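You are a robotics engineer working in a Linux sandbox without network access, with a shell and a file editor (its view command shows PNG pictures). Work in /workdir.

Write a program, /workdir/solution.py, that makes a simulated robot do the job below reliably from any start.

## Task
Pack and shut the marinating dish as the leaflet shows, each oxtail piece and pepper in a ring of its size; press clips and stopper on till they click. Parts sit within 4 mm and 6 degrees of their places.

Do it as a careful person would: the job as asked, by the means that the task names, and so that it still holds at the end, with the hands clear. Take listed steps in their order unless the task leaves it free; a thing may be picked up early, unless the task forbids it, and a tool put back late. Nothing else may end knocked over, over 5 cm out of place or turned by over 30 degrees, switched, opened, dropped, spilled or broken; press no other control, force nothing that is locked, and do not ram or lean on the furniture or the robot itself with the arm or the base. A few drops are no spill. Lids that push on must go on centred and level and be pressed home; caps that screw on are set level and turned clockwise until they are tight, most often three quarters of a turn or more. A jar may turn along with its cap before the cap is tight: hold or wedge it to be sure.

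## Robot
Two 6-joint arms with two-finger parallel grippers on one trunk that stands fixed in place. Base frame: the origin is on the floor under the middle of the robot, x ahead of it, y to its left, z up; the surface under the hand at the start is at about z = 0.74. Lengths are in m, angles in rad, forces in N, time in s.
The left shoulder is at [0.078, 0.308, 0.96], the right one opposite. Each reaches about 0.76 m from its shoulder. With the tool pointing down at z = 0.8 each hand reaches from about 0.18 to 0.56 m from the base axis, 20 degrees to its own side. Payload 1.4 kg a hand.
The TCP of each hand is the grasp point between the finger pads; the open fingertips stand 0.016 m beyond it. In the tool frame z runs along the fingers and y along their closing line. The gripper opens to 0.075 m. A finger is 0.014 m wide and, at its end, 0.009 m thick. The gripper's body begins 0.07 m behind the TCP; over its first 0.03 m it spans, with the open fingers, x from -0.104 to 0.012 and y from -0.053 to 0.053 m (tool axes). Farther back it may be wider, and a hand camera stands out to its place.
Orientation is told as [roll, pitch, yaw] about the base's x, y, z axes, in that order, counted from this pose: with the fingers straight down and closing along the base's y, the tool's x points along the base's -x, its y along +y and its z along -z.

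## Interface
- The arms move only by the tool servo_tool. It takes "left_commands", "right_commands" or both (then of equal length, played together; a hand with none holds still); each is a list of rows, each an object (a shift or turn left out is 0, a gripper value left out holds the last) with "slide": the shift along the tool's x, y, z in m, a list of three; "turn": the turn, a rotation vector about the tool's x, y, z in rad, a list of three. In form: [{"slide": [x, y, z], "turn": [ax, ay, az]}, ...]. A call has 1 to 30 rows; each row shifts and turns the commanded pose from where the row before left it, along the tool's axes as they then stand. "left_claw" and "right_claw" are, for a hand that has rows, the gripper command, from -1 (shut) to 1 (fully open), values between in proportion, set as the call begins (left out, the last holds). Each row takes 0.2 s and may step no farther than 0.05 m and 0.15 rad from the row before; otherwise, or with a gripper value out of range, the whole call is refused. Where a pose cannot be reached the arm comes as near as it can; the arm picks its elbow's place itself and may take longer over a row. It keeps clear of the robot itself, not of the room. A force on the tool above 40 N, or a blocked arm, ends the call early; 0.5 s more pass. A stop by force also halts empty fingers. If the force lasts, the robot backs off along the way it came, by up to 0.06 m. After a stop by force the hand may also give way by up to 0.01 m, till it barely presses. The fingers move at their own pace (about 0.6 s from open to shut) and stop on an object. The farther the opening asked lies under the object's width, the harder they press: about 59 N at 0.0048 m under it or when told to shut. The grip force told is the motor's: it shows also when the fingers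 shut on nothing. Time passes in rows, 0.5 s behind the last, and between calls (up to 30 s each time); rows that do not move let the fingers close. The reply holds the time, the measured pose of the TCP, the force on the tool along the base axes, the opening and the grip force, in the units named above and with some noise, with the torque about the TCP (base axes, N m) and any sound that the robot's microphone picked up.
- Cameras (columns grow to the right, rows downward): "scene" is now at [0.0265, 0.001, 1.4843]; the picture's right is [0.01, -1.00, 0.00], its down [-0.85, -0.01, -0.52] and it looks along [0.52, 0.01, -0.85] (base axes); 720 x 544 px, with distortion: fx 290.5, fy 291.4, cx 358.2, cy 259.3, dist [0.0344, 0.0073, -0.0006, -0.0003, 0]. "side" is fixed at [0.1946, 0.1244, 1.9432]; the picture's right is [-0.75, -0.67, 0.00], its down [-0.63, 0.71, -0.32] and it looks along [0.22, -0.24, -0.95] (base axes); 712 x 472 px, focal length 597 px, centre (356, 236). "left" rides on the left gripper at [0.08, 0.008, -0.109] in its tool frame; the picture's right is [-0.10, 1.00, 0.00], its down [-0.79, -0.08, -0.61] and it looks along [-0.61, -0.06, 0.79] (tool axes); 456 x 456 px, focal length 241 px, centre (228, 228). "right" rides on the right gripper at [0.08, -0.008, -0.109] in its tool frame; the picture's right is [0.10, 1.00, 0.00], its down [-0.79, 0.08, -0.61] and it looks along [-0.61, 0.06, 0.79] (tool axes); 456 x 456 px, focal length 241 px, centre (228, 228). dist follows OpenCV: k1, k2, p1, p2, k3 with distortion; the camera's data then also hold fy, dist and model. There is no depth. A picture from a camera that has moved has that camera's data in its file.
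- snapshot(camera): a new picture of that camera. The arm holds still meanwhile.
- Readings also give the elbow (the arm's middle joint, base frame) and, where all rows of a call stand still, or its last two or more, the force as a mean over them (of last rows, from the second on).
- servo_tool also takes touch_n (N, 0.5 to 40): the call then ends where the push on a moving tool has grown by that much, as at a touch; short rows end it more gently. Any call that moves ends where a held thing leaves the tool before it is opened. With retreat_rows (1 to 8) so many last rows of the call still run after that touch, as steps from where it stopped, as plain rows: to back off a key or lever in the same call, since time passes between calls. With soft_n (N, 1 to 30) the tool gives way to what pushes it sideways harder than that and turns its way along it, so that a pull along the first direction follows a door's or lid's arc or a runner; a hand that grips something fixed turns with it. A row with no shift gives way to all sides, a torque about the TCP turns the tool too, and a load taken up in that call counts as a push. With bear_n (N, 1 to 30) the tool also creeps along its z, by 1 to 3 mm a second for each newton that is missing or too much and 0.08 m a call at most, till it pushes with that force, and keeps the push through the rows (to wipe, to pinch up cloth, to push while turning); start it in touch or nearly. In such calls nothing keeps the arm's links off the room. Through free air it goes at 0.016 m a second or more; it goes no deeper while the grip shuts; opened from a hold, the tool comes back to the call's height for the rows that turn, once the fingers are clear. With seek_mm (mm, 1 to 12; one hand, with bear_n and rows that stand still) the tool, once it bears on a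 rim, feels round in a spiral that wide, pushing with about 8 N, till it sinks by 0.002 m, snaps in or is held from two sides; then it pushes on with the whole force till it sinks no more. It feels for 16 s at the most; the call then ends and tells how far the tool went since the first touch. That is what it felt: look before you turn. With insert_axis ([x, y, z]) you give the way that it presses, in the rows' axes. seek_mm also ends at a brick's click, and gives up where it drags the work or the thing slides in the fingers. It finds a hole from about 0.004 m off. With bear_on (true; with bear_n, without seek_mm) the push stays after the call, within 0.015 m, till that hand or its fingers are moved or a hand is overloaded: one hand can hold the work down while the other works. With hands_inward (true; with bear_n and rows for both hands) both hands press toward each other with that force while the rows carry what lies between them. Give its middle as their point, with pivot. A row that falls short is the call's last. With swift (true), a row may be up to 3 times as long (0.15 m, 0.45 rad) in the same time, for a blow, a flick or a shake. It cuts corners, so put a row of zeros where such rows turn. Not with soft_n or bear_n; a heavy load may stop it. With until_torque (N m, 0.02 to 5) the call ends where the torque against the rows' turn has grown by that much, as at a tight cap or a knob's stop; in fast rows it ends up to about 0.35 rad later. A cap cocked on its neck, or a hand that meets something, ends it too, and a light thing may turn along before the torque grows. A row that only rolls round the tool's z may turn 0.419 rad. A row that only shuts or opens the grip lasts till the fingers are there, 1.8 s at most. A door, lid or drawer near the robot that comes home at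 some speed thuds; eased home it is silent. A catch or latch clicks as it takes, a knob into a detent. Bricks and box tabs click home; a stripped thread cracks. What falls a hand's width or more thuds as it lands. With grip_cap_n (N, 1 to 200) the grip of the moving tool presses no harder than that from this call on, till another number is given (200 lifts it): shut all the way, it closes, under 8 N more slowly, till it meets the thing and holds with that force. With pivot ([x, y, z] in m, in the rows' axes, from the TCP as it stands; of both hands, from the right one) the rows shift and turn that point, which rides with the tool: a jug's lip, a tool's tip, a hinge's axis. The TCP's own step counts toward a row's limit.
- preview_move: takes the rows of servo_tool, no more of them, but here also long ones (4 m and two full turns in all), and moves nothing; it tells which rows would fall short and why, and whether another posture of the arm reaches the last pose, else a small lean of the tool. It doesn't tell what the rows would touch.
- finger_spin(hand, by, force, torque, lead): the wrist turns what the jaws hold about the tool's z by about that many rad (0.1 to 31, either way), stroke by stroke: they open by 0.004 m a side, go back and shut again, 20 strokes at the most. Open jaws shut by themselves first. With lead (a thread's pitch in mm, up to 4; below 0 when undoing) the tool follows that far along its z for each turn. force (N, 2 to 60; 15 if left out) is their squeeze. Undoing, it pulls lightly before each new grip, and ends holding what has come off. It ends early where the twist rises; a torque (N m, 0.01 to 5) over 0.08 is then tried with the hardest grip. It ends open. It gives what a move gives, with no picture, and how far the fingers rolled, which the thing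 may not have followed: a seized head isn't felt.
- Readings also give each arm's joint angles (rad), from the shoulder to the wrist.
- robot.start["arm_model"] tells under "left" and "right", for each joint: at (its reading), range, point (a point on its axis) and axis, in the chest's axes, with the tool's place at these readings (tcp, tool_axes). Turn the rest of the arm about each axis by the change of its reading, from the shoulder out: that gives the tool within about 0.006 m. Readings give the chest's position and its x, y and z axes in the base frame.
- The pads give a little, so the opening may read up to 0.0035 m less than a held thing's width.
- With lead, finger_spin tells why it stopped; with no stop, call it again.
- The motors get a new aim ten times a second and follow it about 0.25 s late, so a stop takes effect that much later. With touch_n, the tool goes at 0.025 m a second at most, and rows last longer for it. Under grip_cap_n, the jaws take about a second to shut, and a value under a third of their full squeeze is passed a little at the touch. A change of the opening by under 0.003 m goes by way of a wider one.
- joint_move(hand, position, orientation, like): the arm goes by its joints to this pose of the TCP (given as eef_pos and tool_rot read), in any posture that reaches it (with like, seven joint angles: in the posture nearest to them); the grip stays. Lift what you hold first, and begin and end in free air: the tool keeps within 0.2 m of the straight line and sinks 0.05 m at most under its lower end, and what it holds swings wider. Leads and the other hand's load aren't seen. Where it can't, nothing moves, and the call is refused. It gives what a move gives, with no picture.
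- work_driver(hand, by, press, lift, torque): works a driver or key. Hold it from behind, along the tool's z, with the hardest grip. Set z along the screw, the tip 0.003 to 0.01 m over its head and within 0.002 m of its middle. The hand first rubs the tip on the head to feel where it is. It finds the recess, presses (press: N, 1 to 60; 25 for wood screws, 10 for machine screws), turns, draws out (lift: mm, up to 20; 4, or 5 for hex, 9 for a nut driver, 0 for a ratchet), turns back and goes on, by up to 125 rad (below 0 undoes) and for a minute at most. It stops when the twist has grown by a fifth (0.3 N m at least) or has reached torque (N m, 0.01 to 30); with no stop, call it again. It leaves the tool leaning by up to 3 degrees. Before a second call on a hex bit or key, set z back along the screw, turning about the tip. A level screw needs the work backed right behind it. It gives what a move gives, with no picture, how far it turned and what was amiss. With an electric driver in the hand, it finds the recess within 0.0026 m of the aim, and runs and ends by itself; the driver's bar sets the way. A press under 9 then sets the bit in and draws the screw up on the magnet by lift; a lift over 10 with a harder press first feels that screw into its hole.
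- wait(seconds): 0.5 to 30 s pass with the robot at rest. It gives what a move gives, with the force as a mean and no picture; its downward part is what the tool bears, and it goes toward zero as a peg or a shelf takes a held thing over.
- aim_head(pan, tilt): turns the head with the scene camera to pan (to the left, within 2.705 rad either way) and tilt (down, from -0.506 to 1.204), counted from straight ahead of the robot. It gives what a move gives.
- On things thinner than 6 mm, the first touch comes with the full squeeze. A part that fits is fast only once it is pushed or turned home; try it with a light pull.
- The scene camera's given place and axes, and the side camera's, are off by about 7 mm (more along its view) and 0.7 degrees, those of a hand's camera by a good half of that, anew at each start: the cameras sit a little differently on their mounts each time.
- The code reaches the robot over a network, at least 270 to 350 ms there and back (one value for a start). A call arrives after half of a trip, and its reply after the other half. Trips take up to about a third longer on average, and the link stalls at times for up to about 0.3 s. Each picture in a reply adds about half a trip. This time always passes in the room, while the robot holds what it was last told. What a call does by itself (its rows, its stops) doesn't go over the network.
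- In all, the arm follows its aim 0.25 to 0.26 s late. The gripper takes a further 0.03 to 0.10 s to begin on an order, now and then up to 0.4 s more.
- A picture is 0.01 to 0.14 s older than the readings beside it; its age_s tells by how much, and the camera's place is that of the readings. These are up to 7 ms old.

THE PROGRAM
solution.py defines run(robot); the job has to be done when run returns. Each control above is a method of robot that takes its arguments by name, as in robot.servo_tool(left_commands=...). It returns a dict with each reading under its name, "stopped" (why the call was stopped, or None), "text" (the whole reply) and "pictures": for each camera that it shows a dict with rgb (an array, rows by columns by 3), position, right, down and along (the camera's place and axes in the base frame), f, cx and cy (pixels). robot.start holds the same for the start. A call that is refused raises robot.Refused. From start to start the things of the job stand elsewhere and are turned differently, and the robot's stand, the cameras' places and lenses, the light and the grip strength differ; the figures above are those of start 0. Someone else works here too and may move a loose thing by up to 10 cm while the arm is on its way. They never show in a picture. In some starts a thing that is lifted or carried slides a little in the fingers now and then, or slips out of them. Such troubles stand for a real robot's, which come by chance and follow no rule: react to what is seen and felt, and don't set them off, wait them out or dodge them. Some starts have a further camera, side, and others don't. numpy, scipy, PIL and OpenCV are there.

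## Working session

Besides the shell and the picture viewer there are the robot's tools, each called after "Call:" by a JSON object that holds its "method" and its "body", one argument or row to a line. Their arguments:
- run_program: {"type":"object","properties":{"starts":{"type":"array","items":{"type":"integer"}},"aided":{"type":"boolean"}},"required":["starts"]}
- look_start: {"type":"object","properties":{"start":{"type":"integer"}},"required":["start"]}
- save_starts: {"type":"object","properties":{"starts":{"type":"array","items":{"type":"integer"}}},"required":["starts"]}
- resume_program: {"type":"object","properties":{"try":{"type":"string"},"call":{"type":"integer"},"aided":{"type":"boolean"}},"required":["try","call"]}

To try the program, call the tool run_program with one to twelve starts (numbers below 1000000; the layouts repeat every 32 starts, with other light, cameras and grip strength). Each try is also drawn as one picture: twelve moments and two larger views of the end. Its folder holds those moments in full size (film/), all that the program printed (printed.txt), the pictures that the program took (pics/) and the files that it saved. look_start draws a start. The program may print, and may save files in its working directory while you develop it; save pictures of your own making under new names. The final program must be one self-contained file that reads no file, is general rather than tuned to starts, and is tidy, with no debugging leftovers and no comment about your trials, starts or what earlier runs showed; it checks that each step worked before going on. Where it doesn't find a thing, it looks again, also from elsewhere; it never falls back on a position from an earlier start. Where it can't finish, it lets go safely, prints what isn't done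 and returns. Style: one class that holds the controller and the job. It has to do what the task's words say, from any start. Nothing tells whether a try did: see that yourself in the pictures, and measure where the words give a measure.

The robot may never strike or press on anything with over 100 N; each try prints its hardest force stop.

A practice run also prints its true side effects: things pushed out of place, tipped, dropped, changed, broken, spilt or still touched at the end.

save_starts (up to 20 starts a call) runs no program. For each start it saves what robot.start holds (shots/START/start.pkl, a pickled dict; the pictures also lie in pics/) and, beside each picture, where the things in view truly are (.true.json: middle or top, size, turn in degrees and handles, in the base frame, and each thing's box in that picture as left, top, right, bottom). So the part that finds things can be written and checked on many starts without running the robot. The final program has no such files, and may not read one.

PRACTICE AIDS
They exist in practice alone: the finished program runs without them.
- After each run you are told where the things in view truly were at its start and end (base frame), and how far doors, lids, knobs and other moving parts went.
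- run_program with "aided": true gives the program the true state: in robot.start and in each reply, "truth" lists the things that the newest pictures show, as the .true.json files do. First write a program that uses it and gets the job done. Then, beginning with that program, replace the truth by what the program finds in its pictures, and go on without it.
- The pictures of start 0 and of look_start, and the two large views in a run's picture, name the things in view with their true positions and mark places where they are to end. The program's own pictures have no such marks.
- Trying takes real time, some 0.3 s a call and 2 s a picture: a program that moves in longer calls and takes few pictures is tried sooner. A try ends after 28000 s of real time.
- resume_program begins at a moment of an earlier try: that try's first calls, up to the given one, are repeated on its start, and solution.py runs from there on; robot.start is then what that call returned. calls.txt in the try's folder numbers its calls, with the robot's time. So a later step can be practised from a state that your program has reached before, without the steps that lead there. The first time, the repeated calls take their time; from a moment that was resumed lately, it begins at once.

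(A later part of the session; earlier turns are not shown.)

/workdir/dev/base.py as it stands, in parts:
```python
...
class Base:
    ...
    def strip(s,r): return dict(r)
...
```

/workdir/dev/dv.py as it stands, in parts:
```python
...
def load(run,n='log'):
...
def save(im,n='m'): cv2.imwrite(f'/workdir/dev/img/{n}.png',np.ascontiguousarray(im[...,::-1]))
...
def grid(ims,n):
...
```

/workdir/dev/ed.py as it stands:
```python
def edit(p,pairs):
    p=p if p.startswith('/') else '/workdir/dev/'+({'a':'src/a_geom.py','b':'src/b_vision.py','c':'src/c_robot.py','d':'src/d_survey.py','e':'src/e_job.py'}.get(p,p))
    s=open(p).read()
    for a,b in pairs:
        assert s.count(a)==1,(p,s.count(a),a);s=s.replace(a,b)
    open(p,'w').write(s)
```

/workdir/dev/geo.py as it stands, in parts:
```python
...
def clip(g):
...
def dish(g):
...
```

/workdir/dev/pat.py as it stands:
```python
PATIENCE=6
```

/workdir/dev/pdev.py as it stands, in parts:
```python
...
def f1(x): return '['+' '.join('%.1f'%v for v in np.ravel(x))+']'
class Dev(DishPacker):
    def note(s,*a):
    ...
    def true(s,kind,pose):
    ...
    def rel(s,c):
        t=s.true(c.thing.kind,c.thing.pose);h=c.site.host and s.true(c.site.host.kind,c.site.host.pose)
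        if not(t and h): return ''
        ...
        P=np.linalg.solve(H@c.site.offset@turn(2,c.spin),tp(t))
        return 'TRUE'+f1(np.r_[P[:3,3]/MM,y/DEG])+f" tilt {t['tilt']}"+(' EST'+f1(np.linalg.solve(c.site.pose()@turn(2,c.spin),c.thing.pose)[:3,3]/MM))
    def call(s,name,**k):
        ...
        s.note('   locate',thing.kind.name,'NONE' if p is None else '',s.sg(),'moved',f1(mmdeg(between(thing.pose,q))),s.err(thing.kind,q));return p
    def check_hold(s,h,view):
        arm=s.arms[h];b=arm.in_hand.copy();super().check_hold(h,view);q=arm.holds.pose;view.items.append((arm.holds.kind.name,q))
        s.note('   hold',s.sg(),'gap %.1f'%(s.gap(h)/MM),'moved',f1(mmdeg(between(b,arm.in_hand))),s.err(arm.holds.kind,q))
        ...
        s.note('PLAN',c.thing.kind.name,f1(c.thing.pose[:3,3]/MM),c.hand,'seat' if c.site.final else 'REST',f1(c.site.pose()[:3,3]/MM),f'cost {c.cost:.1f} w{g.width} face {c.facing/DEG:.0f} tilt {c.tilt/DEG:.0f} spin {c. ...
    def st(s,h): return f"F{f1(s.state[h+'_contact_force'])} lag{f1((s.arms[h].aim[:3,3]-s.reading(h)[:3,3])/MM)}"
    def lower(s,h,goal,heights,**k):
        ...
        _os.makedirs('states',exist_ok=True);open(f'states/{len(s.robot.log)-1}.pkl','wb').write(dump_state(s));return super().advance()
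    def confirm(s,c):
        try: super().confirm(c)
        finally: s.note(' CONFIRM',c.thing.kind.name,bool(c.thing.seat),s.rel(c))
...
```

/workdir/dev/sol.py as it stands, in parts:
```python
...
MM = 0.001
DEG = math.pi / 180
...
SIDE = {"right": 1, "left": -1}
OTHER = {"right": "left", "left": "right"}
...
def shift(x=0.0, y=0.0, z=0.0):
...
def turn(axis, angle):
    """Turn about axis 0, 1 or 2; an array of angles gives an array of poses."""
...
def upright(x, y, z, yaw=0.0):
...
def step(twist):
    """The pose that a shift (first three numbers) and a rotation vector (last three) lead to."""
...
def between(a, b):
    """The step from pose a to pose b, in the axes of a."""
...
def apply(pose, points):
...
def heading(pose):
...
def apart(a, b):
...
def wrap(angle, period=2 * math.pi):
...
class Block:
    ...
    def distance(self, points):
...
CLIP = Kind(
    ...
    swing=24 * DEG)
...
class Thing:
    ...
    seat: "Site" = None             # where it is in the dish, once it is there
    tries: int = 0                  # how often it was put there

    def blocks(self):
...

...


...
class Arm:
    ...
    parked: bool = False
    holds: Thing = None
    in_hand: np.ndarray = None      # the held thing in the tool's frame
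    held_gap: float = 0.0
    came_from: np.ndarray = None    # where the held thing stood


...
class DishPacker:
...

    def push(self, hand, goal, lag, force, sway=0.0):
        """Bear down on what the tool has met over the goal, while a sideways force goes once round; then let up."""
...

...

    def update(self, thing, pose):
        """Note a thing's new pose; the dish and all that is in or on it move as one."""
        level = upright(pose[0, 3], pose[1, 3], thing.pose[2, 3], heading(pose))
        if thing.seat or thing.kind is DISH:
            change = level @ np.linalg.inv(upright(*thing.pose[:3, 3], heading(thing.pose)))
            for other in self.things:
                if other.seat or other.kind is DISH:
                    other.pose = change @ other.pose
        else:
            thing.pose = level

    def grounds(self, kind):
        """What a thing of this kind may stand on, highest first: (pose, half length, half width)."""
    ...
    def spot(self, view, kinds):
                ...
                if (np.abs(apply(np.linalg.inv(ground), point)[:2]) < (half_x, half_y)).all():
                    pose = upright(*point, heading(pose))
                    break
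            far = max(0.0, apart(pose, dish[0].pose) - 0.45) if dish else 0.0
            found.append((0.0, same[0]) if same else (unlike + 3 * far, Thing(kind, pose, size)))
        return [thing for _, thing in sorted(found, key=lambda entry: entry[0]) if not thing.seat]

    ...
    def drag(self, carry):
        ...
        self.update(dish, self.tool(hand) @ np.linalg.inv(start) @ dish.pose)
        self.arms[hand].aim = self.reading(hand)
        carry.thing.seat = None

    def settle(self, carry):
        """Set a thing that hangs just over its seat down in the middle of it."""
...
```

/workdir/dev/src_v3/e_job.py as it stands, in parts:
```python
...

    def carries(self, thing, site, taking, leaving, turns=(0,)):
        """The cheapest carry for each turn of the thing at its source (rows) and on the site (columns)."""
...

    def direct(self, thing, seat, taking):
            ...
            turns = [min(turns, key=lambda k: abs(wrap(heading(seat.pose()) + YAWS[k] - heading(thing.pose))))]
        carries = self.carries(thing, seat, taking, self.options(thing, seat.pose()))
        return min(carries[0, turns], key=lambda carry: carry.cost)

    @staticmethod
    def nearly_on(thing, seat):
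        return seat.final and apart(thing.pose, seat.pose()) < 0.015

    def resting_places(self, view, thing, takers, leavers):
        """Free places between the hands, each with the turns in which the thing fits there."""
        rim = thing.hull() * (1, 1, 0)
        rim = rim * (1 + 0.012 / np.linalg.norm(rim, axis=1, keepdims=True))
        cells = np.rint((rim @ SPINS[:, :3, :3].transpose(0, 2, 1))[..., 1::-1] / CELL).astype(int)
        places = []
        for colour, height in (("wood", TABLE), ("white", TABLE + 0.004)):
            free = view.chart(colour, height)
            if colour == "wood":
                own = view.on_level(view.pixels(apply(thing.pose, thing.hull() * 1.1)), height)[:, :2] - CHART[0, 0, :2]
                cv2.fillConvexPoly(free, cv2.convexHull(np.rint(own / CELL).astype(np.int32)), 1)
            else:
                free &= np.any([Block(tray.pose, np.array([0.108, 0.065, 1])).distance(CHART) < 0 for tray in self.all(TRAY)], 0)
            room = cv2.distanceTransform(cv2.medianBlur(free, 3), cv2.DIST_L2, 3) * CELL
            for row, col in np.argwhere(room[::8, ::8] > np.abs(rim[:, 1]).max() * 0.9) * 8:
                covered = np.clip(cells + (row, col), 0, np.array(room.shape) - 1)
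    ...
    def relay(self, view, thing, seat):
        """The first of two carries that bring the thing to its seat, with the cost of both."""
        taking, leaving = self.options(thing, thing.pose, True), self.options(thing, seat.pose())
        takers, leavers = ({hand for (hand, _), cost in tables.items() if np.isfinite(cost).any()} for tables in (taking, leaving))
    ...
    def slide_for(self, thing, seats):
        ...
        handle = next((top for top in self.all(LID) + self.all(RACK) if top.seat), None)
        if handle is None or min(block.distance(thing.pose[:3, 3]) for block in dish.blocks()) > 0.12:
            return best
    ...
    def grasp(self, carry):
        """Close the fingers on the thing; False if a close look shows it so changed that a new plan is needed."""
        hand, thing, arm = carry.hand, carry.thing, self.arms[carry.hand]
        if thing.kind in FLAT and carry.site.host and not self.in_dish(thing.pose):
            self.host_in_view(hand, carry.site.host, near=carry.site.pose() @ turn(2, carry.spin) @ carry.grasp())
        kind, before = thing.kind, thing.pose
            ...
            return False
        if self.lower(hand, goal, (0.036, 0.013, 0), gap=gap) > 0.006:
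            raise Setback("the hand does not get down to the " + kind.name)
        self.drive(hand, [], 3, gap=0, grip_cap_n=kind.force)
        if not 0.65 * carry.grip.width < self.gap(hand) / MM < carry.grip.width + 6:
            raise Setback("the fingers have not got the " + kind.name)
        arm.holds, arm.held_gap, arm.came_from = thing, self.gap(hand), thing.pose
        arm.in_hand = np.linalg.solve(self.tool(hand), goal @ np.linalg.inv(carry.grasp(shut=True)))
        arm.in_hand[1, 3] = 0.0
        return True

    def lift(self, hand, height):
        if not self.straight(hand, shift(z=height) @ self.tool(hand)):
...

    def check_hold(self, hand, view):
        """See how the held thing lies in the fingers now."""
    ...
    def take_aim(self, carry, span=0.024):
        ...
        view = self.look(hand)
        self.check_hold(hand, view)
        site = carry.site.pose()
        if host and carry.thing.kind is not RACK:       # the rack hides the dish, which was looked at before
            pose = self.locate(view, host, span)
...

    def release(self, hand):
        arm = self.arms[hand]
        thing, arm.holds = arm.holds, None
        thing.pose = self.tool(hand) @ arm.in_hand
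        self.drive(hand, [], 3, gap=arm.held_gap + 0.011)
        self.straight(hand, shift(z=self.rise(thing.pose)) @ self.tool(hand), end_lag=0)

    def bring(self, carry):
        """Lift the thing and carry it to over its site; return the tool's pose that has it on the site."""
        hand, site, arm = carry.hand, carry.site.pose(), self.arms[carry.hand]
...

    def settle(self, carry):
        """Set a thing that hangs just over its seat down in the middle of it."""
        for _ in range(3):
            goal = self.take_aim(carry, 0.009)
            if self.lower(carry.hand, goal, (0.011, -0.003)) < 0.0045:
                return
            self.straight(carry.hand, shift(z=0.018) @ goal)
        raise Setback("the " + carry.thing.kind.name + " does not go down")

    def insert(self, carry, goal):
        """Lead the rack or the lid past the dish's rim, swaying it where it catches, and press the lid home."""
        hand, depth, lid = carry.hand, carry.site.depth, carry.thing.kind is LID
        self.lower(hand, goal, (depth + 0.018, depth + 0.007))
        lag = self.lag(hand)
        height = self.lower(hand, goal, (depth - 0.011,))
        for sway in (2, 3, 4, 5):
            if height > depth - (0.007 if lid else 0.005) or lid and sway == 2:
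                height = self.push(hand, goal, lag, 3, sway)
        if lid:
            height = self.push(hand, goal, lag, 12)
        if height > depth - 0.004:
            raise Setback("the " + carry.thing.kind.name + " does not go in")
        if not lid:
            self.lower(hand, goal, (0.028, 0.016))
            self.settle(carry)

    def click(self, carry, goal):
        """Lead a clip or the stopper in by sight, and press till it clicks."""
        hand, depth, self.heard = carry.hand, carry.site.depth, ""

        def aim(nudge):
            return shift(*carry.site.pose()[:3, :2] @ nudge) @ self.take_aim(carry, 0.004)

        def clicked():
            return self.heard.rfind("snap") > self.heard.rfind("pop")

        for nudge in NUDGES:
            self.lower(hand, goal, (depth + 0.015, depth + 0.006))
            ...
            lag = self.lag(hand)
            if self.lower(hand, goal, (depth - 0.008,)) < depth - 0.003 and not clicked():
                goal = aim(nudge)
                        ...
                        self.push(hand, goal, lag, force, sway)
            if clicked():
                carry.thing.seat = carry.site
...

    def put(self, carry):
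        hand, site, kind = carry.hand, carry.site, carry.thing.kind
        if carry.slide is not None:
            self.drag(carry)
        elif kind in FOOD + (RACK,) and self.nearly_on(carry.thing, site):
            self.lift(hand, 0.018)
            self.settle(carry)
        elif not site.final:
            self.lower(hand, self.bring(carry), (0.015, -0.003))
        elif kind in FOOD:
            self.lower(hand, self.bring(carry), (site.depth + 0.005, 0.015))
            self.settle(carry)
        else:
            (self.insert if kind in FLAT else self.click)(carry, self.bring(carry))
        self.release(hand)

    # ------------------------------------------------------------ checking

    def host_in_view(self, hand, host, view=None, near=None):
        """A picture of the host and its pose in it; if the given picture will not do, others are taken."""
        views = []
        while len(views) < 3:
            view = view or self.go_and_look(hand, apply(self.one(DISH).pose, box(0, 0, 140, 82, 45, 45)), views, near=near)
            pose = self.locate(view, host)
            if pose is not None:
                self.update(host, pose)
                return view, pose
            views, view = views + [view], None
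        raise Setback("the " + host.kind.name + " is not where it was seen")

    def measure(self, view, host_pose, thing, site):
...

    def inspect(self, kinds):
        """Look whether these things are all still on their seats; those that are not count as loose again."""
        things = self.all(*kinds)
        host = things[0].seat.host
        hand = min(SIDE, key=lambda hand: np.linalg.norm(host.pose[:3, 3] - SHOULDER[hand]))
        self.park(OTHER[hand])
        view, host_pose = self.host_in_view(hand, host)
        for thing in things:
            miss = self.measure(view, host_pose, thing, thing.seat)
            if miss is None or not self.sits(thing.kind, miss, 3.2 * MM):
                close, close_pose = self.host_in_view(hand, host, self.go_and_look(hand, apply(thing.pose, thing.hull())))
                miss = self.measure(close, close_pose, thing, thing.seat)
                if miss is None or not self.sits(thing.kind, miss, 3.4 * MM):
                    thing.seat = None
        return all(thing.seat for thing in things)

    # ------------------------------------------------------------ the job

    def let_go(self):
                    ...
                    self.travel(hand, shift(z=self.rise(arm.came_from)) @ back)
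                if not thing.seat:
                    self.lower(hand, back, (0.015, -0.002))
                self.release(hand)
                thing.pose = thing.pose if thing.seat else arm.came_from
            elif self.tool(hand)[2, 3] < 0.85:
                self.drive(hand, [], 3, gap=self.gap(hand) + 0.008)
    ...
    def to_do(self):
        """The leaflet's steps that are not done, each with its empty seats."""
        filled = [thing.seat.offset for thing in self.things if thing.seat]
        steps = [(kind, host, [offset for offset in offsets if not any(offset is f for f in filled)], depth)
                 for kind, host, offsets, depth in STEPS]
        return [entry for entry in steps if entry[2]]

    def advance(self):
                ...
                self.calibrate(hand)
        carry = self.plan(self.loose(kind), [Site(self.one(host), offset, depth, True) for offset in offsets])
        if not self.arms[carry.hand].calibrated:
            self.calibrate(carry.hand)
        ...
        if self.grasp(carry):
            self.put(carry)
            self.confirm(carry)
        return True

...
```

```bash
cd /workdir/dev; cat > /tmp/e2.py <<'E'
import sys;sys.path.insert(0,'/workdir/dev')
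from ed import edit
import re
edit('c',[("    tries: int = 0                  # how often it was put there\n","    tries: int = 0                  # how often it was put there\n"),
("    held_gap: float = 0.0\n","    as_taken: np.ndarray = None     # the same, before it could slide\n    held_gap: float = 0.0\n"),
('''    def push(self, hand, goal, lag, force, sway=0.0):''','''    def touch_down(self, hand, goal, exact=True):
        """Sink till the held thing rests, and ease off; a miss to the side is made up for in another go."""
        aim = goal
        for again in (exact, exact, False):
            self.lower(hand, aim, (0.011,))
            lag = self.lag(hand)
            for depth in (-0.003, -0.007, -0.011):
                if self.lower(hand, aim, (depth,)) > depth + 0.0012:
                    break
            self.glide(hand, [self.tool(hand)], end_lag=lag)
            if not again or apart(self.tool(hand), goal) < 0.0012:
                return self.height(hand, goal)
            aim = shift(*(goal - self.tool(hand))[:2, 3]) @ aim
            self.straight(hand, shift(z=0.018) @ self.tool(hand))

    def push(self, hand, goal, lag, force, sway=0.0):''')])
edit('d',[('''    def update(self, thing, pose):
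        """Note a thing's new pose; the dish and all that is in or on it move as one."""
        level = upright(pose[0, 3], pose[1, 3], thing.pose[2, 3], heading(pose))
        if thing.seat or thing.kind is DISH:
            change = level @ np.linalg.inv(upright(*thing.pose[:3, 3], heading(thing.pose)))
            for other in self.things:
                if other.seat or other.kind is DISH:
                    other.pose = change @ other.pose
        else:
            thing.pose = level
''','''    def update(self, thing, pose):
        """Note a thing's new place on its level; all that is joined to it moves along."""
        def bottom(part):
            return bottom(part.seat.host) if part.seat else part

        level = upright(pose[0, 3], pose[1, 3], thing.pose[2, 3], heading(pose))
        change = level @ np.linalg.inv(upright(*thing.pose[:3, 3], heading(thing.pose)))
        for other in self.things:
            if bottom(other) is bottom(thing):
                other.pose = change @ other.pose
        thing.pose = level
''')])
s=open('src/e_job.py').read()
def sub(name,new):
    global s
    m=re.search(r'(    @staticmethod\n)?    def '+name+r'\(.*?(?=\n    def |\n    @static|\n    # ---|\n\ndef )',s,re.S);assert m,name
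    s=s[:m.start()]+new.strip('\n')+'\n'+s[m.end():]
def rep(a,b):
    global s
    assert s.count(a)==1,(a,s.count(a));s=s.replace(a,b)
rep('''    def carries(self, thing, site,''','''    def seatings(self, thing, seat):
        """The options at a seat: the flatter the camera looks past a small thing, the less it sees of the seat."""
        slant = 0 if thing.kind in FLAT else 2 * (np.maximum(34 * DEG + TILTS, 0) / (52 * DEG)) ** 6
        return {key: cost + slant for key, cost in self.options(thing, seat.pose()).items()}

    def carries(self, thing, site,''')
rep("self.carries(thing, seat, taking, self.options(thing, seat.pose()))","self.carries(thing, seat, taking, self.seatings(thing, seat))")
rep("self.options(thing, thing.pose, True), self.options(thing, seat.pose())","self.options(thing, thing.pose, True), self.seatings(thing, seat)")
rep('''        if handle is None or min(block.distance(thing.pose[:3, 3]) for block in dish.blocks()) > 0.12:''',
'''        if handle is None or self.in_dish(thing.pose) or min(block.distance(thing.pose[:3, 3]) for block in dish.blocks()) > 0.12:''')
rep('''        if self.lower(hand, goal, (0.036, 0.013, 0), gap=gap) > 0.006:
            raise Setback("the hand does not get down to the " + kind.name)
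        self.drive(hand, [], 3, gap=0, grip_cap_n=kind.force)
        if not 0.65 * carry.grip.width < self.gap(hand) / MM < carry.grip.width + 6:
            raise Setback("the fingers have not got the " + kind.name)
        arm.holds, arm.held_gap, arm.came_from = thing, self.gap(hand), thing.pose
        arm.in_hand = np.linalg.solve(self.tool(hand), goal @ np.linalg.inv(carry.grasp(shut=True)))
        arm.in_hand[1, 3] = 0.0
        return True
''','''        self.close_on(carry, goal, gap, np.linalg.inv(carry.grasp(shut=True)))
        if kind in OXTAIL:
            self.check_hold(hand, self.look(hand), resting=True)
        return True

    def close_on(self, carry, goal, gap, in_hand):
        """Sink to the goal, where the thing has the given pose in the tool's frame, and shut the fingers."""
        hand, thing, arm = carry.hand, carry.thing, self.arms[carry.hand]
        if self.lower(hand, goal, (0.036, 0.013, 0), gap=gap) > 0.006:
            raise Setback("the hand does not get down to the " + thing.kind.name)
        self.drive(hand, [], 3, gap=0, grip_cap_n=thing.kind.force)
        if not 0.6 * carry.grip.width < self.gap(hand) / MM < carry.grip.width + 6:
            raise Setback("the fingers have not got the " + thing.kind.name)
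        arm.holds, arm.held_gap, arm.came_from = thing, self.gap(hand), thing.pose
        x, _, z = between(self.tool(hand), goal)[:3]
        arm.in_hand = arm.as_taken = shift(x, 0, z) @ in_hand
''')
rep("hand, thing, arm = carry.hand, carry.thing, self.arms[carry.hand]\n        if thing.kind in FLAT","hand, thing = carry.hand, carry.thing\n        if thing.kind in FLAT")
sub('check_hold','''
    def check_hold(self, hand, view, resting=False):
        """See how the held thing lies in the fingers now."""
        arm = self.arms[hand]
        thing, kind = arm.holds, arm.holds.kind
        if self.gap(hand) < arm.held_gap - 0.008:
            raise Setback("the " + kind.name + " has slipped out")
        guess = view.tool @ arm.in_hand
        along = np.kron(np.eye(2), guess[:3, :3].T @ view.tool[:3, :3])
        tips = 0.05 if kind in FLAT else 0.005
        across, twist = (0.0025, 0.15) if kind in OXTAIL else (0.0012, 0.025 if kind in FLAT else 0.006)
        spread = along @ np.diag([0.004, across, 0.002, tips / 3, tips, 0])
        spread = spread @ spread.T + np.diag([0, 0, 0, 1e-8, 1e-8, twist ** 2])
        looks, view = self.guise(thing), self.unobstructed(view, thing)
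        start = search(looks, view, guess, 0.008, np.arange(-2, 3) * twist, 0.002)
        sight = fit(looks, view, guess, spread, (6, 5, 3, 2, 2), start)
        if sight.support < 0.4:
            return
        if kind not in FLAT:        # the picture tells the bearing; the distance follows from the way the thing was taken
            middle, expected = (apply(pose, (0, 0, kind.patch[1] * MM)) for pose in (sight.pose, view.tool @ arm.as_taken))
            ray = (middle - view.camera[:3, 3]) / np.linalg.norm(middle - view.camera[:3, 3])
            slide = np.linalg.norm(np.cross(ray, expected - middle))
            weight = ray / np.square((1, 1, 0.1) if resting else (0.0012, 0.0012, 0.001 + slide))
            sight.pose = shift(*ray * (weight @ (expected - middle)) / (weight @ ray)) @ sight.pose
        arm.in_hand = np.linalg.solve(view.tool, sight.pose)
        arm.as_taken = arm.in_hand if resting else arm.as_taken
''')
rep('''        self.check_hold(hand, view)
        site = carry.site.pose()
''','''        self.check_hold(hand, view)
        site = carry.site.pose()
''')
sub('release','''
    def release(self, hand):
        """Open the fingers and rise; return the pose in which the tool let go."""
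        arm, tool = self.arms[hand], self.tool(hand)
        thing, arm.holds = arm.holds, None
        self.drive(hand, [], 3, gap=arm.held_gap + 0.011)
        self.straight(hand, shift(z=self.rise(tool @ arm.in_hand)) @ tool, end_lag=0)
        return tool
''')
sub('settle','''
    def settle(self, carry):
        """Set a thing that hangs just over its seat down in the middle of it."""
        hand = carry.hand
        goal = self.take_aim(carry, 0.009)
        height = self.touch_down(hand, goal)
        if height > 0.0045 and carry.thing.kind in FOOD:        # it may stand on the edge of its ring
            self.straight(hand, shift(z=0.018) @ goal)
            height = self.touch_down(hand, self.take_aim(carry, 0.009))
        if height > 0.013:
            raise Setback("the " + carry.thing.kind.name + " does not go down")
''')
sub('insert','''
    def insert(self, carry, goal):
        """Lead the rack or the lid past the dish's rim; where it catches, the torque tells on which side."""
        hand, depth, lid = carry.hand, carry.site.depth, carry.thing.kind is LID
        through = -0.004 if lid else depth - 0.016
        for sway in (0, 0, 3, 5):
            self.lower(hand, goal, (depth + 0.024, depth + 0.012))
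            lag, free = self.lag(hand), self.state[hand + "_torque"]
            height = self.lower(hand, goal, (through,))
            x, y, _ = np.subtract(self.state[hand + "_torque"], free)
            if height > through + 0.008 and sway:
                self.push(hand, goal, lag, 3, sway)
                height = self.lower(hand, goal, (through,))
            if height < through + 0.008:
                break
            goal = shift(*np.array([y, -x]) * (0.0015 if lid else 0.0025) / (math.hypot(x, y) + 0.01)) @ goal
        if lid:
            self.push(hand, goal, lag, 3, 2)
            self.push(hand, goal, lag, 12)
        elif height > through + 0.008 or self.lower(hand, goal, (0.024,)) > 0.033 or self.touch_down(hand, goal) > 0.013:
            raise Setback("the rack does not go in")
''')
sub('put','''
    def put(self, carry):
        hand, site, kind = carry.hand, carry.site, carry.thing.kind
        if carry.slide is not None:
            self.drag(carry)
        elif kind in FOOD + (RACK,) and self.nearly_on(carry.thing, site):
            self.lift(hand, 0.018)
            self.settle(carry)
        elif not site.final:
            self.touch_down(hand, self.bring(carry), exact=False)
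        elif kind in FOOD:
            self.lower(hand, self.bring(carry), (site.depth + 0.005, 0.017))
            self.settle(carry)
        else:
            (self.insert if kind in FLAT else self.click)(carry, self.bring(carry))
        self.stand(carry.thing, site.pose() @ turn(2, heading(self.held(hand)) - heading(site.pose())))
        return self.release(hand)

    def correct(self, carry, tool):
        """Take the thing again just as it was let go, and move it by as much as it is off its seat."""
        hand, thing, site = carry.hand, carry.thing, carry.site.pose()
        seat = site @ turn(2, self.spin_on(site, thing))
        gap, _ = self.opening(carry, tool)
        self.travel(hand, self.above(hand, tool, gap, self.rise(thing.pose), [thing]), gap)
        self.close_on(carry, tool, gap, np.linalg.solve(tool, thing.pose))
        self.lift(hand, 0.014)
        self.touch_down(hand, seat @ np.linalg.inv(self.arms[hand].in_hand))
        self.stand(thing, seat)
        return self.release(hand)
''')
sub('measure','''
    @staticmethod
    def spin_on(seat, thing):
        """The turn on the seat that is nearest to the thing's heading among those that leave it well placed."""
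        turned = heading(thing.pose) - heading(seat)
        return turned if thing.kind.turns == ANY else turned - wrap(turned, math.pi)

    def measure(self, view, host_pose, thing, site):
        """How far the thing is from its site in this picture, as a step in the site's axes; None if it is not seen."""
        place, spin = host_pose @ site.offset, turn(2, self.spin_on(site.pose(), thing))
        known, thing.pose = thing.pose, place @ spin
        pose = self.locate(view, thing, 0.015, free=True)
        thing.pose = known
        if pose is None:
            return None
        miss = between(place @ spin, pose)
        self.stand(thing, site.pose() @ spin @ upright(miss[0], miss[1], 0, miss[5]))
        return miss
''')
sub('sits','''
    @staticmethod
    def sits(kind, miss, leeway):
        highest = miss[2] + abs(miss[3]) * 0.078 + abs(miss[4]) * 0.12
        if kind is LID:
            return np.linalg.norm(miss[:2]) < 0.0032 and highest < 0.0045
        return np.linalg.norm(miss[:2]) + (0.04 * abs(miss[5]) if kind is RACK else 0) < leeway
''')
sub('confirm','''
    def confirm(self, carry, tool):
        """Look where the thing has come to rest, and set it right if need be; it is done only once it is on its seat."""
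        hand, thing, site, kind = carry.hand, carry.thing, carry.site, carry.thing.kind
        if kind in CLICKING and thing.seat:             # its click is the proof, unless it was heard to pop off since
            thing.seat = site if self.clicked() else None
            return
        for may_correct in (True, True, True, False) if site.final else ():
            eye = self.tool(hand) @ self.arms[hand].mount
            steep = kind in FOOD and apart(eye, thing.pose) < math.tan(36 * DEG) * (eye[2, 3] - thing.pose[2, 3] - 0.03)
            points = apply(thing.pose, thing.hull()) if kind in FOOD else None
            view, host_pose = self.host_in_view(hand, site.host, self.look(hand) if steep else None, tool, points)
            miss = self.measure(view, host_pose, thing, site)
            if miss is None:
                raise Setback("the " + kind.name + " is not where it was put", thing)
            leeway = min((2.0 if kind is RACK else 1.8) + 0.4 * thing.tries, 3.4) * MM
            thing.seat, thing.tries = site if self.sits(kind, miss, leeway) else None, thing.tries + 1
            if thing.seat or kind is LID or not may_correct or np.linalg.norm(miss[:2]) > 0.008:
                return
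            tool = self.correct(carry, tool)
''')
sub('host_in_view','''
    def host_in_view(self, hand, host, view=None, near=None, points=None):
        """A picture of the host and its pose in it; if the given picture will not do, others are taken."""
        views = []
        while len(views) < 3:
            if view is None:
                whole = apply(self.one(DISH).pose, box(0, 0, 140, 82, 45, 45))
                view = self.go_and_look(hand, whole if points is None or views else points, views, near=near)
            pose = self.locate(view, host)
            if pose is not None:
                self.update(host, pose)
                return view, pose
            views, view = views + [view], None
        raise Setback("the " + host.kind.name + " is not where it was seen")
''')
sub('inspect','''
    def inspect(self, kinds):
        """Look whether these things are all still on their seats; those that are not count as loose again."""
        things = self.all(*kinds)
        host = things[0].seat.host
        hand = min(SIDE, key=lambda hand: np.linalg.norm(host.pose[:3, 3] - SHOULDER[hand]))
        self.park(OTHER[hand])
        view, host_pose = self.host_in_view(hand, host)
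        for thing in things:
            miss = self.measure(view, host_pose, thing, thing.seat)
            if miss is None or not self.sits(thing.kind, miss, 3.0 * MM):
                miss = self.measure(*self.host_in_view(hand, host, points=apply(thing.pose, thing.hull())), thing, thing.seat)
                if miss is None or not self.sits(thing.kind, miss, 3.2 * MM):
                    free = np.isfinite(self.direct(thing, thing.seat, self.options(thing, thing.pose)).cost)
                    thing.seat = None if free or miss is None or not self.sits(thing.kind, miss, 5 * MM) else thing.seat
        return all(thing.seat for thing in things)
''')
rep('''        def clicked():
            return self.heard.rfind("snap") > self.heard.rfind("pop")

''','')
s=s.replace("not clicked()","not self.clicked()").replace("if clicked():","if self.clicked():")
rep('''    def click(self, carry, goal):''','''    def clicked(self):
        return self.heard.rfind("snap") > self.heard.rfind("pop")

    def click(self, carry, goal):''')
rep('''    def lift(self, hand, height):''','''    def held(self, hand):
        return self.tool(hand) @ self.arms[hand].in_hand

    def lift(self, hand, height):''')
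rep('''                if not thing.seat:
                    self.lower(hand, back, (0.015, -0.002))
                self.release(hand)
                thing.pose = thing.pose if thing.seat else arm.came_from
''','''                if not thing.seat:
                    self.touch_down(hand, back, exact=False)
                self.release(hand)
''')
rep('''        filled = [thing.seat.offset for thing in self.things if thing.seat]
        steps = [(kind, host, [offset for offset in offsets if not any(offset is f for f in filled)], depth)
                 for kind, host, offsets, depth in STEPS]
''','''        def empty(kind, offset):
            return not any(thing.seat and apart(thing.seat.offset, offset) < 0.01 for thing in self.all(kind))

        steps = [(kind, host, [offset for offset in offsets if empty(kind, offset)], depth) for kind, host, offsets, depth in STEPS]
''')
rep('''        carry = self.plan(self.loose(kind), [Site(self.one(host), offset, depth, True) for offset in offsets])
''','''        host, middle = self.one(host), np.eye(4)
        if host.kind is RACK:       # the rack has some play: food goes halfway between its ring and where that belongs
            seat = host.seat.pose()
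            middle = step(between(host.pose, seat @ turn(2, self.spin_on(seat, host))) / 2)
        carry = self.plan(self.loose(kind), [Site(host, middle @ offset, depth, True) for offset in offsets])
''')
rep('''            self.put(carry)
            self.confirm(carry)
''','''            self.confirm(carry, self.put(carry))
''')
open('src/e_job.py','w').write(s)
E
python /tmp/e2.py; grep -n "came_from\|holds is\|\.pose = " src/[cde]*.py | cut -c1-170
```

```text
src/c_robot.py:68:    came_from: np.ndarray = None    # where the held thing stood
src/d_survey.py:23:                other.pose = change @ other.pose
src/d_survey.py:24:        thing.pose = level
src/d_survey.py:69:                    thing.pose = fit(thing.kind, view, guess, [0.01, 0.01, 1e-4, 1e-4, 1e-4, 0.1], (3, 2)).pose
src/d_survey.py:172:            held = any(arm.holds is other for arm in self.arms.values())
src/e_job.py:210:        arm.holds, arm.held_gap, arm.came_from = thing, self.gap(hand), thing.pose
src/e_job.py:243:            sight.pose = shift(*ray * (weight @ (expected - middle)) / (weight @ ray)) @ sight.pose
src/e_job.py:404:        known, thing.pose = thing.pose, place @ spin
src/e_job.py:406:        thing.pose = known
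src/e_job.py:465:                back = arm.came_from @ np.linalg.inv(arm.in_hand)
src/e_job.py:468:                    self.travel(hand, shift(z=self.rise(arm.came_from)) @ back)
```

```bash
cd /workdir/dev; cat > /tmp/e3.py <<'E'
import sys;sys.path.insert(0,'/workdir/dev')
from ed import edit
edit('c',[("    came_from: np.ndarray = None    # where the held thing stood\n",""),
("    holds: Thing = None\n","    holds: Thing = None             # its pose stays the one that it was taken from\n")])
edit('d',[('''    def update(self, thing, pose):
        """Note a thing's new place on its level; all that is joined to it moves along."""
        def bottom(part):
            return bottom(part.seat.host) if part.seat else part

        level = upright(pose[0, 3], pose[1, 3], thing.pose[2, 3], heading(pose))
        change = level @ np.linalg.inv(upright(*thing.pose[:3, 3], heading(thing.pose)))
        for other in self.things:
            if bottom(other) is bottom(thing):
                other.pose = change @ other.pose
        thing.pose = level
''','''    def stand(self, thing, pose):
        """Note a thing's new pose; what is seated on it goes along."""
        for other in self.things:
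            if other.seat and other.seat.host is thing:
                self.stand(other, pose @ np.linalg.solve(thing.pose, other.pose))
        thing.pose = upright(*pose[:3, 3], heading(pose))

    def update(self, thing, pose):
        """Note a thing's new place on its level; what it is seated on goes along too."""
        pose = upright(*pose[:2, 3], thing.pose[2, 3], heading(pose))
        if thing.seat:
            self.update(thing.seat.host, pose @ np.linalg.solve(thing.pose, thing.seat.host.pose))
        else:
            self.stand(thing, pose)
'''),
('''        for other in self.things:
            held = any(arm.holds is other for arm in self.arms.values())
            upon = thing.kind in (RACK, DISH) and other.seat and other.kind in FOOD
            if other is not thing and other.kind is not LID and (held or upon):
                view.hide(apply(other.pose, other.hull()))
''','''        for arm in self.arms.values():
            if arm.holds not in (None, thing) and arm.holds.kind is not LID:
                view.hide(apply(view.tool @ arm.in_hand, arm.holds.hull()))
        for food in self.all(*FOOD) if thing.kind in (RACK, DISH) else ():
            if food.seat:
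                view.hide(apply(food.pose, food.hull()))
'''),
('''                    pose = upright(*point, heading(pose))
                    break
''','''                    pose = upright(*point, heading(pose))
                    if kind is RACK and self.in_dish(pose) and abs(math.sin(heading(pose) - heading(ground))) < 0.15:
                        pose = dish[0].pose @ shift(z=FLOOR * MM)
                    break
''')])
edit('e',[("arm.holds, arm.held_gap, arm.came_from = thing, self.gap(hand), thing.pose","arm.holds, arm.held_gap = thing, self.gap(hand)"),
("back = arm.came_from @","back = thing.pose @"),("self.rise(arm.came_from)","self.rise(thing.pose)"),
('''        if kind in CLICKING and thing.seat:             # its click is the proof, unless it was heard to pop off since
            thing.seat = site if self.clicked() else None
            return
        for may_correct in (True, True, True, False) if site.final else ():
''','''        if kind in CLICKING and not self.clicked():     # its click is the proof, unless it was heard to pop off since
            thing.seat = None
        if kind in CLICKING or thing.seat or not site.final:
            return
        for may_correct in (True, True, True, False):
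'''),
("self.look(hand) if steep else None, tool, points)","self.look(hand) if steep else None, points=points)"),
('''        self.arms[hand].aim = self.reading(hand)
        carry.thing.seat = None
''','''        self.arms[hand].aim = self.reading(hand)
        if not any(clip.seat for clip in self.all(CLIP)):
            carry.thing.seat = None
'''),
('''        if kind is LID:
            return np.linalg.norm(miss[:2]) < 0.0032 and highest < 0.0045
        return np.linalg.norm(miss[:2]) + (0.04 * abs(miss[5]) if kind is RACK else 0) < leeway
''','''        off = np.linalg.norm(miss[:2])
        if kind is LID:
            return off < 0.0032 and highest < 0.0045
        return off < leeway if kind in FOOD else off + 0.04 * abs(miss[5]) < leeway and highest < 0.009
''')])
edit('pdev.py',[("def check_hold(s,h,view):\n        arm=s.arms[h];b=arm.in_hand.copy();super().check_hold(h,view);q=arm.holds.pose;","def check_hold(s,h,view,**k):\n        arm=s.arms[h];b=arm.in_hand.copy();super().check_hold(h,view,**k);q=view.tool@arm.in_hand;"),
("t=s.true(c.thing.kind,c.thing.pose);h=c.site.host","TP=s.held(c.hand) if s.arms[c.hand].holds else c.thing.pose\n        t=s.true(c.thing.kind,TP);h=c.site.host"),
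("np.linalg.solve(c.site.pose()@turn(2,c.spin),c.thing.pose)","np.linalg.solve(c.site.pose()@turn(2,c.spin),TP)"),
("    def confirm(s,c):\n        try: super().confirm(c)","    def correct(s,c,t):\n        s.note(' CORRECT',c.thing.kind.name,s.rel(c));return super().correct(c,t)\n    def confirm(s,c,t):\n        try: super().confirm(c,t)"),
("""F{f1(s.state[h+'_contact_force'])}""","""F{f1(s.state[h+'_contact_force'])} M{f1(np.array(s.state[h+'_torque'][:2])*10)}""")])
E
python /tmp/e3.py; python build.py pat.py; python -m pyflakes sol.py 2>&1 | head; cat wrap.py
```

```text
python3.13: No module named pyflakes
import pickle as _pk, time as _tm
np.set_printoptions(precision=3,suppress=True,linewidth=170)
KINDS={'clip':CLIP,'dish':DISH,'rack':RACK,'lid':LID,'pepper':PEPPER,'small':SMALL,'large':LARGE,'stopper':STOPPER}
def kindof(t): return next((v for k,v in KINDS.items() if k in t['name']),None)
def tpose(t): return upright(*t['centre'][:2],t['foot_top_z'][0],t['yaw']*DEG)
def mmdeg(x): return np.r_[x[:3]/MM,x[3:6]/DEG].round(1)
class Logged:
    def __init__(s,robot):
        s.r=robot;s.start=robot.start;s.Refused=robot.Refused;s.log=[('start',{},dict(robot.start))];s.truth=robot.start.get('truth');s.notes=[]
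    def __getattr__(s,name):
        def f(**kw):
            r=getattr(s.r,name)(**kw);s.log.append((name,kw,dict(r)))
            if r.get('truth') and r.get('pictures'): s.truth=r['truth']
            return r
        return f
    def save(s): _pk.dump(s.log,open('log.pkl','wb'))
import io as _io, base64 as _b64, os as _os
def _globals():
    ks=[DISH,RACK,LID,TRAY,PEPPER,SMALL,LARGE,CLIP,STOPPER];G={k.name:k for k in ks}
    for i,st in enumerate(_STEPS0):
        for j,o in enumerate(st[2]): G[f'seat{i}_{j}']=o
    for c in (Thing,Site,Arm,Block): G[c.__name__]=c
    return G
_STEPS0=list(STEPS)
def dump_state(s):
    ids={id(v):k for k,v in _globals().items()}
    def enc(o,memo):
        if id(o) in ids: return ('G',ids[id(o)])
        if isinstance(o,(Thing,Site,Arm,Block)):
            if id(o) in memo: return ('R',memo[id(o)])
            memo[id(o)]=n=len(memo);return ('O',type(o).__name__,n,{k:enc(v,memo) for k,v in vars(o).items()})
        if isinstance(o,(list,tuple)): return ('L' if isinstance(o,list) else 'T',[enc(v,memo) for v in o])
        if isinstance(o,dict): return ('D',{k:enc(v,memo) for k,v in o.items()})
        return ('A',o.tolist()) if isinstance(o,np.ndarray) else ('V',o.item() if isinstance(o,np.generic) else o)
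    return _pk.dumps(enc({k:v for k,v in vars(s).items() if k not in ('robot','state','f')},{}))
def load_state(s,b):
    G=_globals();memo={}
    def dec(o):
        t=o[0]
        if t=='G': return G[o[1]]
        if t=='R': return memo[o[1]]
        if t=='O':
            x=memo[o[2]]=object.__new__(G[o[1]]);vars(x).update({k:dec(v) for k,v in o[3].items()});return x
        if t in 'LT': return (list if t=='L' else tuple)(dec(v) for v in o[1])
        if t=='D': return {k:dec(v) for k,v in o[1].items()}
        return np.array(o[1]) if t=='A' else o[1]
    vars(s).update(dec(_pk.loads(b)))
RESUME=None
```

```bash
cd /workdir/dev; cat dv.py | head -30; python - <<'E'
from dv import *
import pickle
L=pickle.load(open('/workdir/runs/023_start11/log.pkl','rb'))
for k in range(91,97):
    n,a,r=L[k];print(k,n,r.get('time_s'),r.get('left_eef_pos'),r.get('left_tool_rot'),r.get('left_contact_force'),r.get('left_joint angles'),len(a.get('left_commands',[])))
    if 'pictures' in r and 'left' in r['pictures']: p=r['pictures']['left'];print('   ',p['position'],p.get('age_s'))
E
grep -n "^9[0-9] " /workdir/runs/023_start11/notes.txt | cut -c1-200
```

```text
from sol import *
import pickle,glob,json,time,sys
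np.set_printoptions(precision=3,suppress=True,linewidth=170)
KINDS={'clip':CLIP,'dish':DISH,'rack':RACK,'lid':LID,'pepper':PEPPER,'small':SMALL,'large':LARGE,'stopper':STOPPER}
def kindof(t): return next((v for k,v in KINDS.items() if k in t['name']),None)
def tpose(t): return upright(*t['centre'][:2],t['foot_top_z'][0],t['yaw']*DEG)
def rundir(run): return (glob.glob(f'/workdir/runs/{run}') or sorted(glob.glob(f'/workdir/runs/{run}*')))[0]
def load(run,n='log'):
    L=pickle.load(open(rundir(run)+f'/{n}.pkl','rb'))
    if n=='log':
        for _,_,x in L:
            for p in x.get('pictures',{}).values():
                if p['rgb'].ndim<3: p['rgb']=cv2.imdecode(p['rgb'],1)
    return L
def save(im,n='m'): cv2.imwrite(f'/workdir/dev/img/{n}.png',np.ascontiguousarray(im[...,::-1]))
def T4(c): T=shift(*c[0]);T[:3,:3]=c[1];return T
def mmdeg(x): return np.r_[x[:3]/MM,x[3:6]/DEG].round(1)
def draw(view,items,sc=2,crop=None,label=''):
    im=cv2.resize(view.rgb,None,fx=sc,fy=sc,interpolation=cv2.INTER_CUBIC)
    h=cv2.resize(view.hidden,None,fx=sc,fy=sc,interpolation=cv2.INTER_NEAREST)>0
    im[h]=(im[h]*0.7+np.array([0,0,50])).astype(np.uint8)
    for n,(kind,pose) in enumerate(items):
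        for _,_,S in kind.layers:
            for p in outline(S,pose,view,3/sc*1.5)[1]:
                if abs(p).max()<2000: cv2.circle(im,tuple(((p+.5)*sc-.5).round().astype(int).tolist()),0 if sc<3 else 1,[(0,255,0),(255,255,0),(255,0,255)][n%3],-1)
    if crop is not None:
        c,r=crop;c=np.clip(np.array(c),r,np.array(view.rgb.shape[1::-1])-r).astype(int);im=im[(c[1]-r)*sc:(c[1]+r)*sc,(c[0]-r)*sc:(c[0]+r)*sc].copy()
    cv2.putText(im,str(label),(2,12),0,0.42,(0,0,0),3);cv2.putText(im,str(label),(2,12),0,0.42,(255,255,0));return im
def grid(ims,n):
    h=max(i.shape[0] for i in ims);w=max(i.shape[1] for i in ims);M=np.zeros((h*((len(ims)+n-1)//n),w*n,3),np.uint8)
91 servo_tool 244.0 [0.0175, 0.6055, 0.9555] [-0.009, -0.051, 1.648] [0.7, 1.1, 1.0] [-1.707, 0.264, 0.0, 1.616, 1.211, 1.559, -0.061] 0
92 snapshot None None None None None 0
93 servo_tool 253.7 [0.5449, 0.027, 0.8319] [-0.089, 0.038, 1.4] [-8.4, 3.8, 0.2] [0.433, 1.229, 0.0, 0.501, 1.316, 1.557, 1.836] 28
94 snapshot None None None None None 0
    [ 0.512 -0.044  0.936] 0.021
95 servo_tool 255.8 [0.5405, 0.0287, 0.8196] [-0.056, 0.03, 1.402] [-5.0, 2.2, 0.0] [0.433, 1.274, 0.0, 0.45, 1.354, 1.557, 1.836] 3
96 servo_tool 257.8 [0.5521, 0.0228, 0.871] [-0.15, 0.056, 1.396] [2.5, -1.3, -0.5] [0.435, 1.206, 0.0, 0.4, 1.377, 1.557, 1.834] 6
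40:92 244s survey 17 dish[13.3 10.0 -0.0 1.5] lid[17.7 6.8 0.0 1.0] pepp[11.0 12.8 0.0 71.0] pepp[12.7 11.3 0.0 -77.0] larg[7.0 13.2 0.0 169.7] larg[3.9 8.5 -0.0 -11.7] larg[5.9 7.7 -0.0 -6.8] larg[3.
41:92 244s calibrated right [0.5 0.0 0.4 -3.2 -0.3 -0.5] [4.4 5.8 5.9 -0.6 -0.0 0.0] [0.7 -0.9 -4.6 0.2 0.5 0.1]
42:92 244s PLAN pepper [550.0 46.8 740.0] left seat [367.2 -55.3 753.7] cost 2.6 w31 face 255 tilt 0 spin 60   cpu 0.3
43:94 254s    locate pepper NONE sup 0.26 c0.43 seen 0.98 h0 moved [-22.1 1.1 0.1 0.0 0.0 -0.0] err[33.1 14.0 0.1 71.0]
44:94 254s SETBACK the pepper is not where it was seen
45:99 266s survey 17 dish[13.3 10.0 -0.0 1.5] lid[17.7 6.8 0.0 1.0] pepp[12.7 11.3 0.0 -77.0] pepp[11.0 12.9 0.0 71.5] larg[7.0 13.2 0.0 169.7] larg[3.9 8.5 -0.0 -11.7] larg[5.9 7.7 -0.0 -6.8] larg[3.
46:99 266s PLAN pepper [550.0 46.9 740.0] left seat [367.8 -127.3 753.9] cost 3.7 w31 face 150 tilt 16 spin 60   cpu 0.3
```

```bash
cd /workdir/dev; python - <<'E'
from dv import *
L=load('023_start11')
a=L[92][2]['pictures']['scene']['rgb'];b=L[94][2]['pictures']['left']['rgb']
save(grid([a,b],2))
for t in L[92][2]['truth']: print(t['name'][:20],t['centre'],t['size'],t['yaw'])
rows=L[93][1]['left_commands'];print(len(rows),L[93][1].keys())
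print(L[93][2]['text'][:700])
E
```

```text
marinating dish [0.354, -0.099, 0.77] [0.306, 0.164, 0.06] -91.0
marinating rack [0.355, -0.101, 0.767] [0.235, 0.149, 0.042] -91.0
large curried oxtail [0.361, 0.277, 0.761] [0.047, 0.056, 0.035] -69.0
large curried oxtail [0.373, 0.405, 0.757] [0.047, 0.056, 0.035] 177.0
large curried oxtail [0.287, 0.14, 0.761] [0.047, 0.056, 0.035] 105.0
large curried oxtail [0.289, 0.23, 0.761] [0.047, 0.056, 0.035] -1.0
small curried oxtail [0.218, 0.014, 0.757] [0.039, 0.043, 0.035] 164.0
small curried oxtail [0.364, 0.126, 0.761] [0.039, 0.043, 0.035] -2.0
scotch bonnet pepper [0.539, 0.034, 0.756] [0.031, 0.031, 0.032] -65.0
scotch bonnet pepper [0.507, -0.069, 0.756] [0.031, 0.031, 0.032] 67.0
marinating lid [0.396, -0.476, 0.757] [0.306, 0.164, 0.034] -98.0
lid clip [0.514, -0.215, 0.751] [0.016, 0.037, 0.023] -179.0
lid clip [0.487, -0.158, 0.751] [0.016, 0.037, 0.023] -92.0
lid clip [0.566, -0.196, 0.751] [0.016, 0.037, 0.023] 146.0
lid clip [0.41, -0.28, 0.751] [0.016, 0.037, 0.023] 98.0
vent stopper [0.544, -0.148, 0.752] [0.022, 0.022, 0.025] 170.0
28 dict_keys(['left_commands', 'left_claw'])
time_s: 253.7
left_eef_pos: [0.5449, 0.027, 0.8319]
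left_tool_rot: [-0.089, 0.038, 1.4]
left_contact_force: [-8.4, 3.8, 0.2]
left_torque: [-0.04, -0.04, -0.02]
left_finger_gap: 0.0471
left_finger_force: 0.0
left_joint angles: [0.433, 1.229, 0.0, 0.501, 1.316, 1.557, 1.836]
left_elbow: [0.3055, 0.1886, 1.0472]
right_eef_pos: [0.0284, -0.5936, 0.9542]
right_tool_rot: [-0.005, 0.05, -1.676]
right_contact_force: [-0.3, 1.1, -1.4]
right_torque: [0.0, -0.02, 0.0]
right_finger_gap: 0.0748
right_finger_force: 0.0
right_joint angles: [-1.676, 0.307, 0.0, 1.581, 1.304, 1.576, 0.0]
right_elbow: [0.0503, -0.3995, 1.2104]
left joints allow a turn about the tool's z of: [0.0, -0.175]
chest position: [-0.0
```

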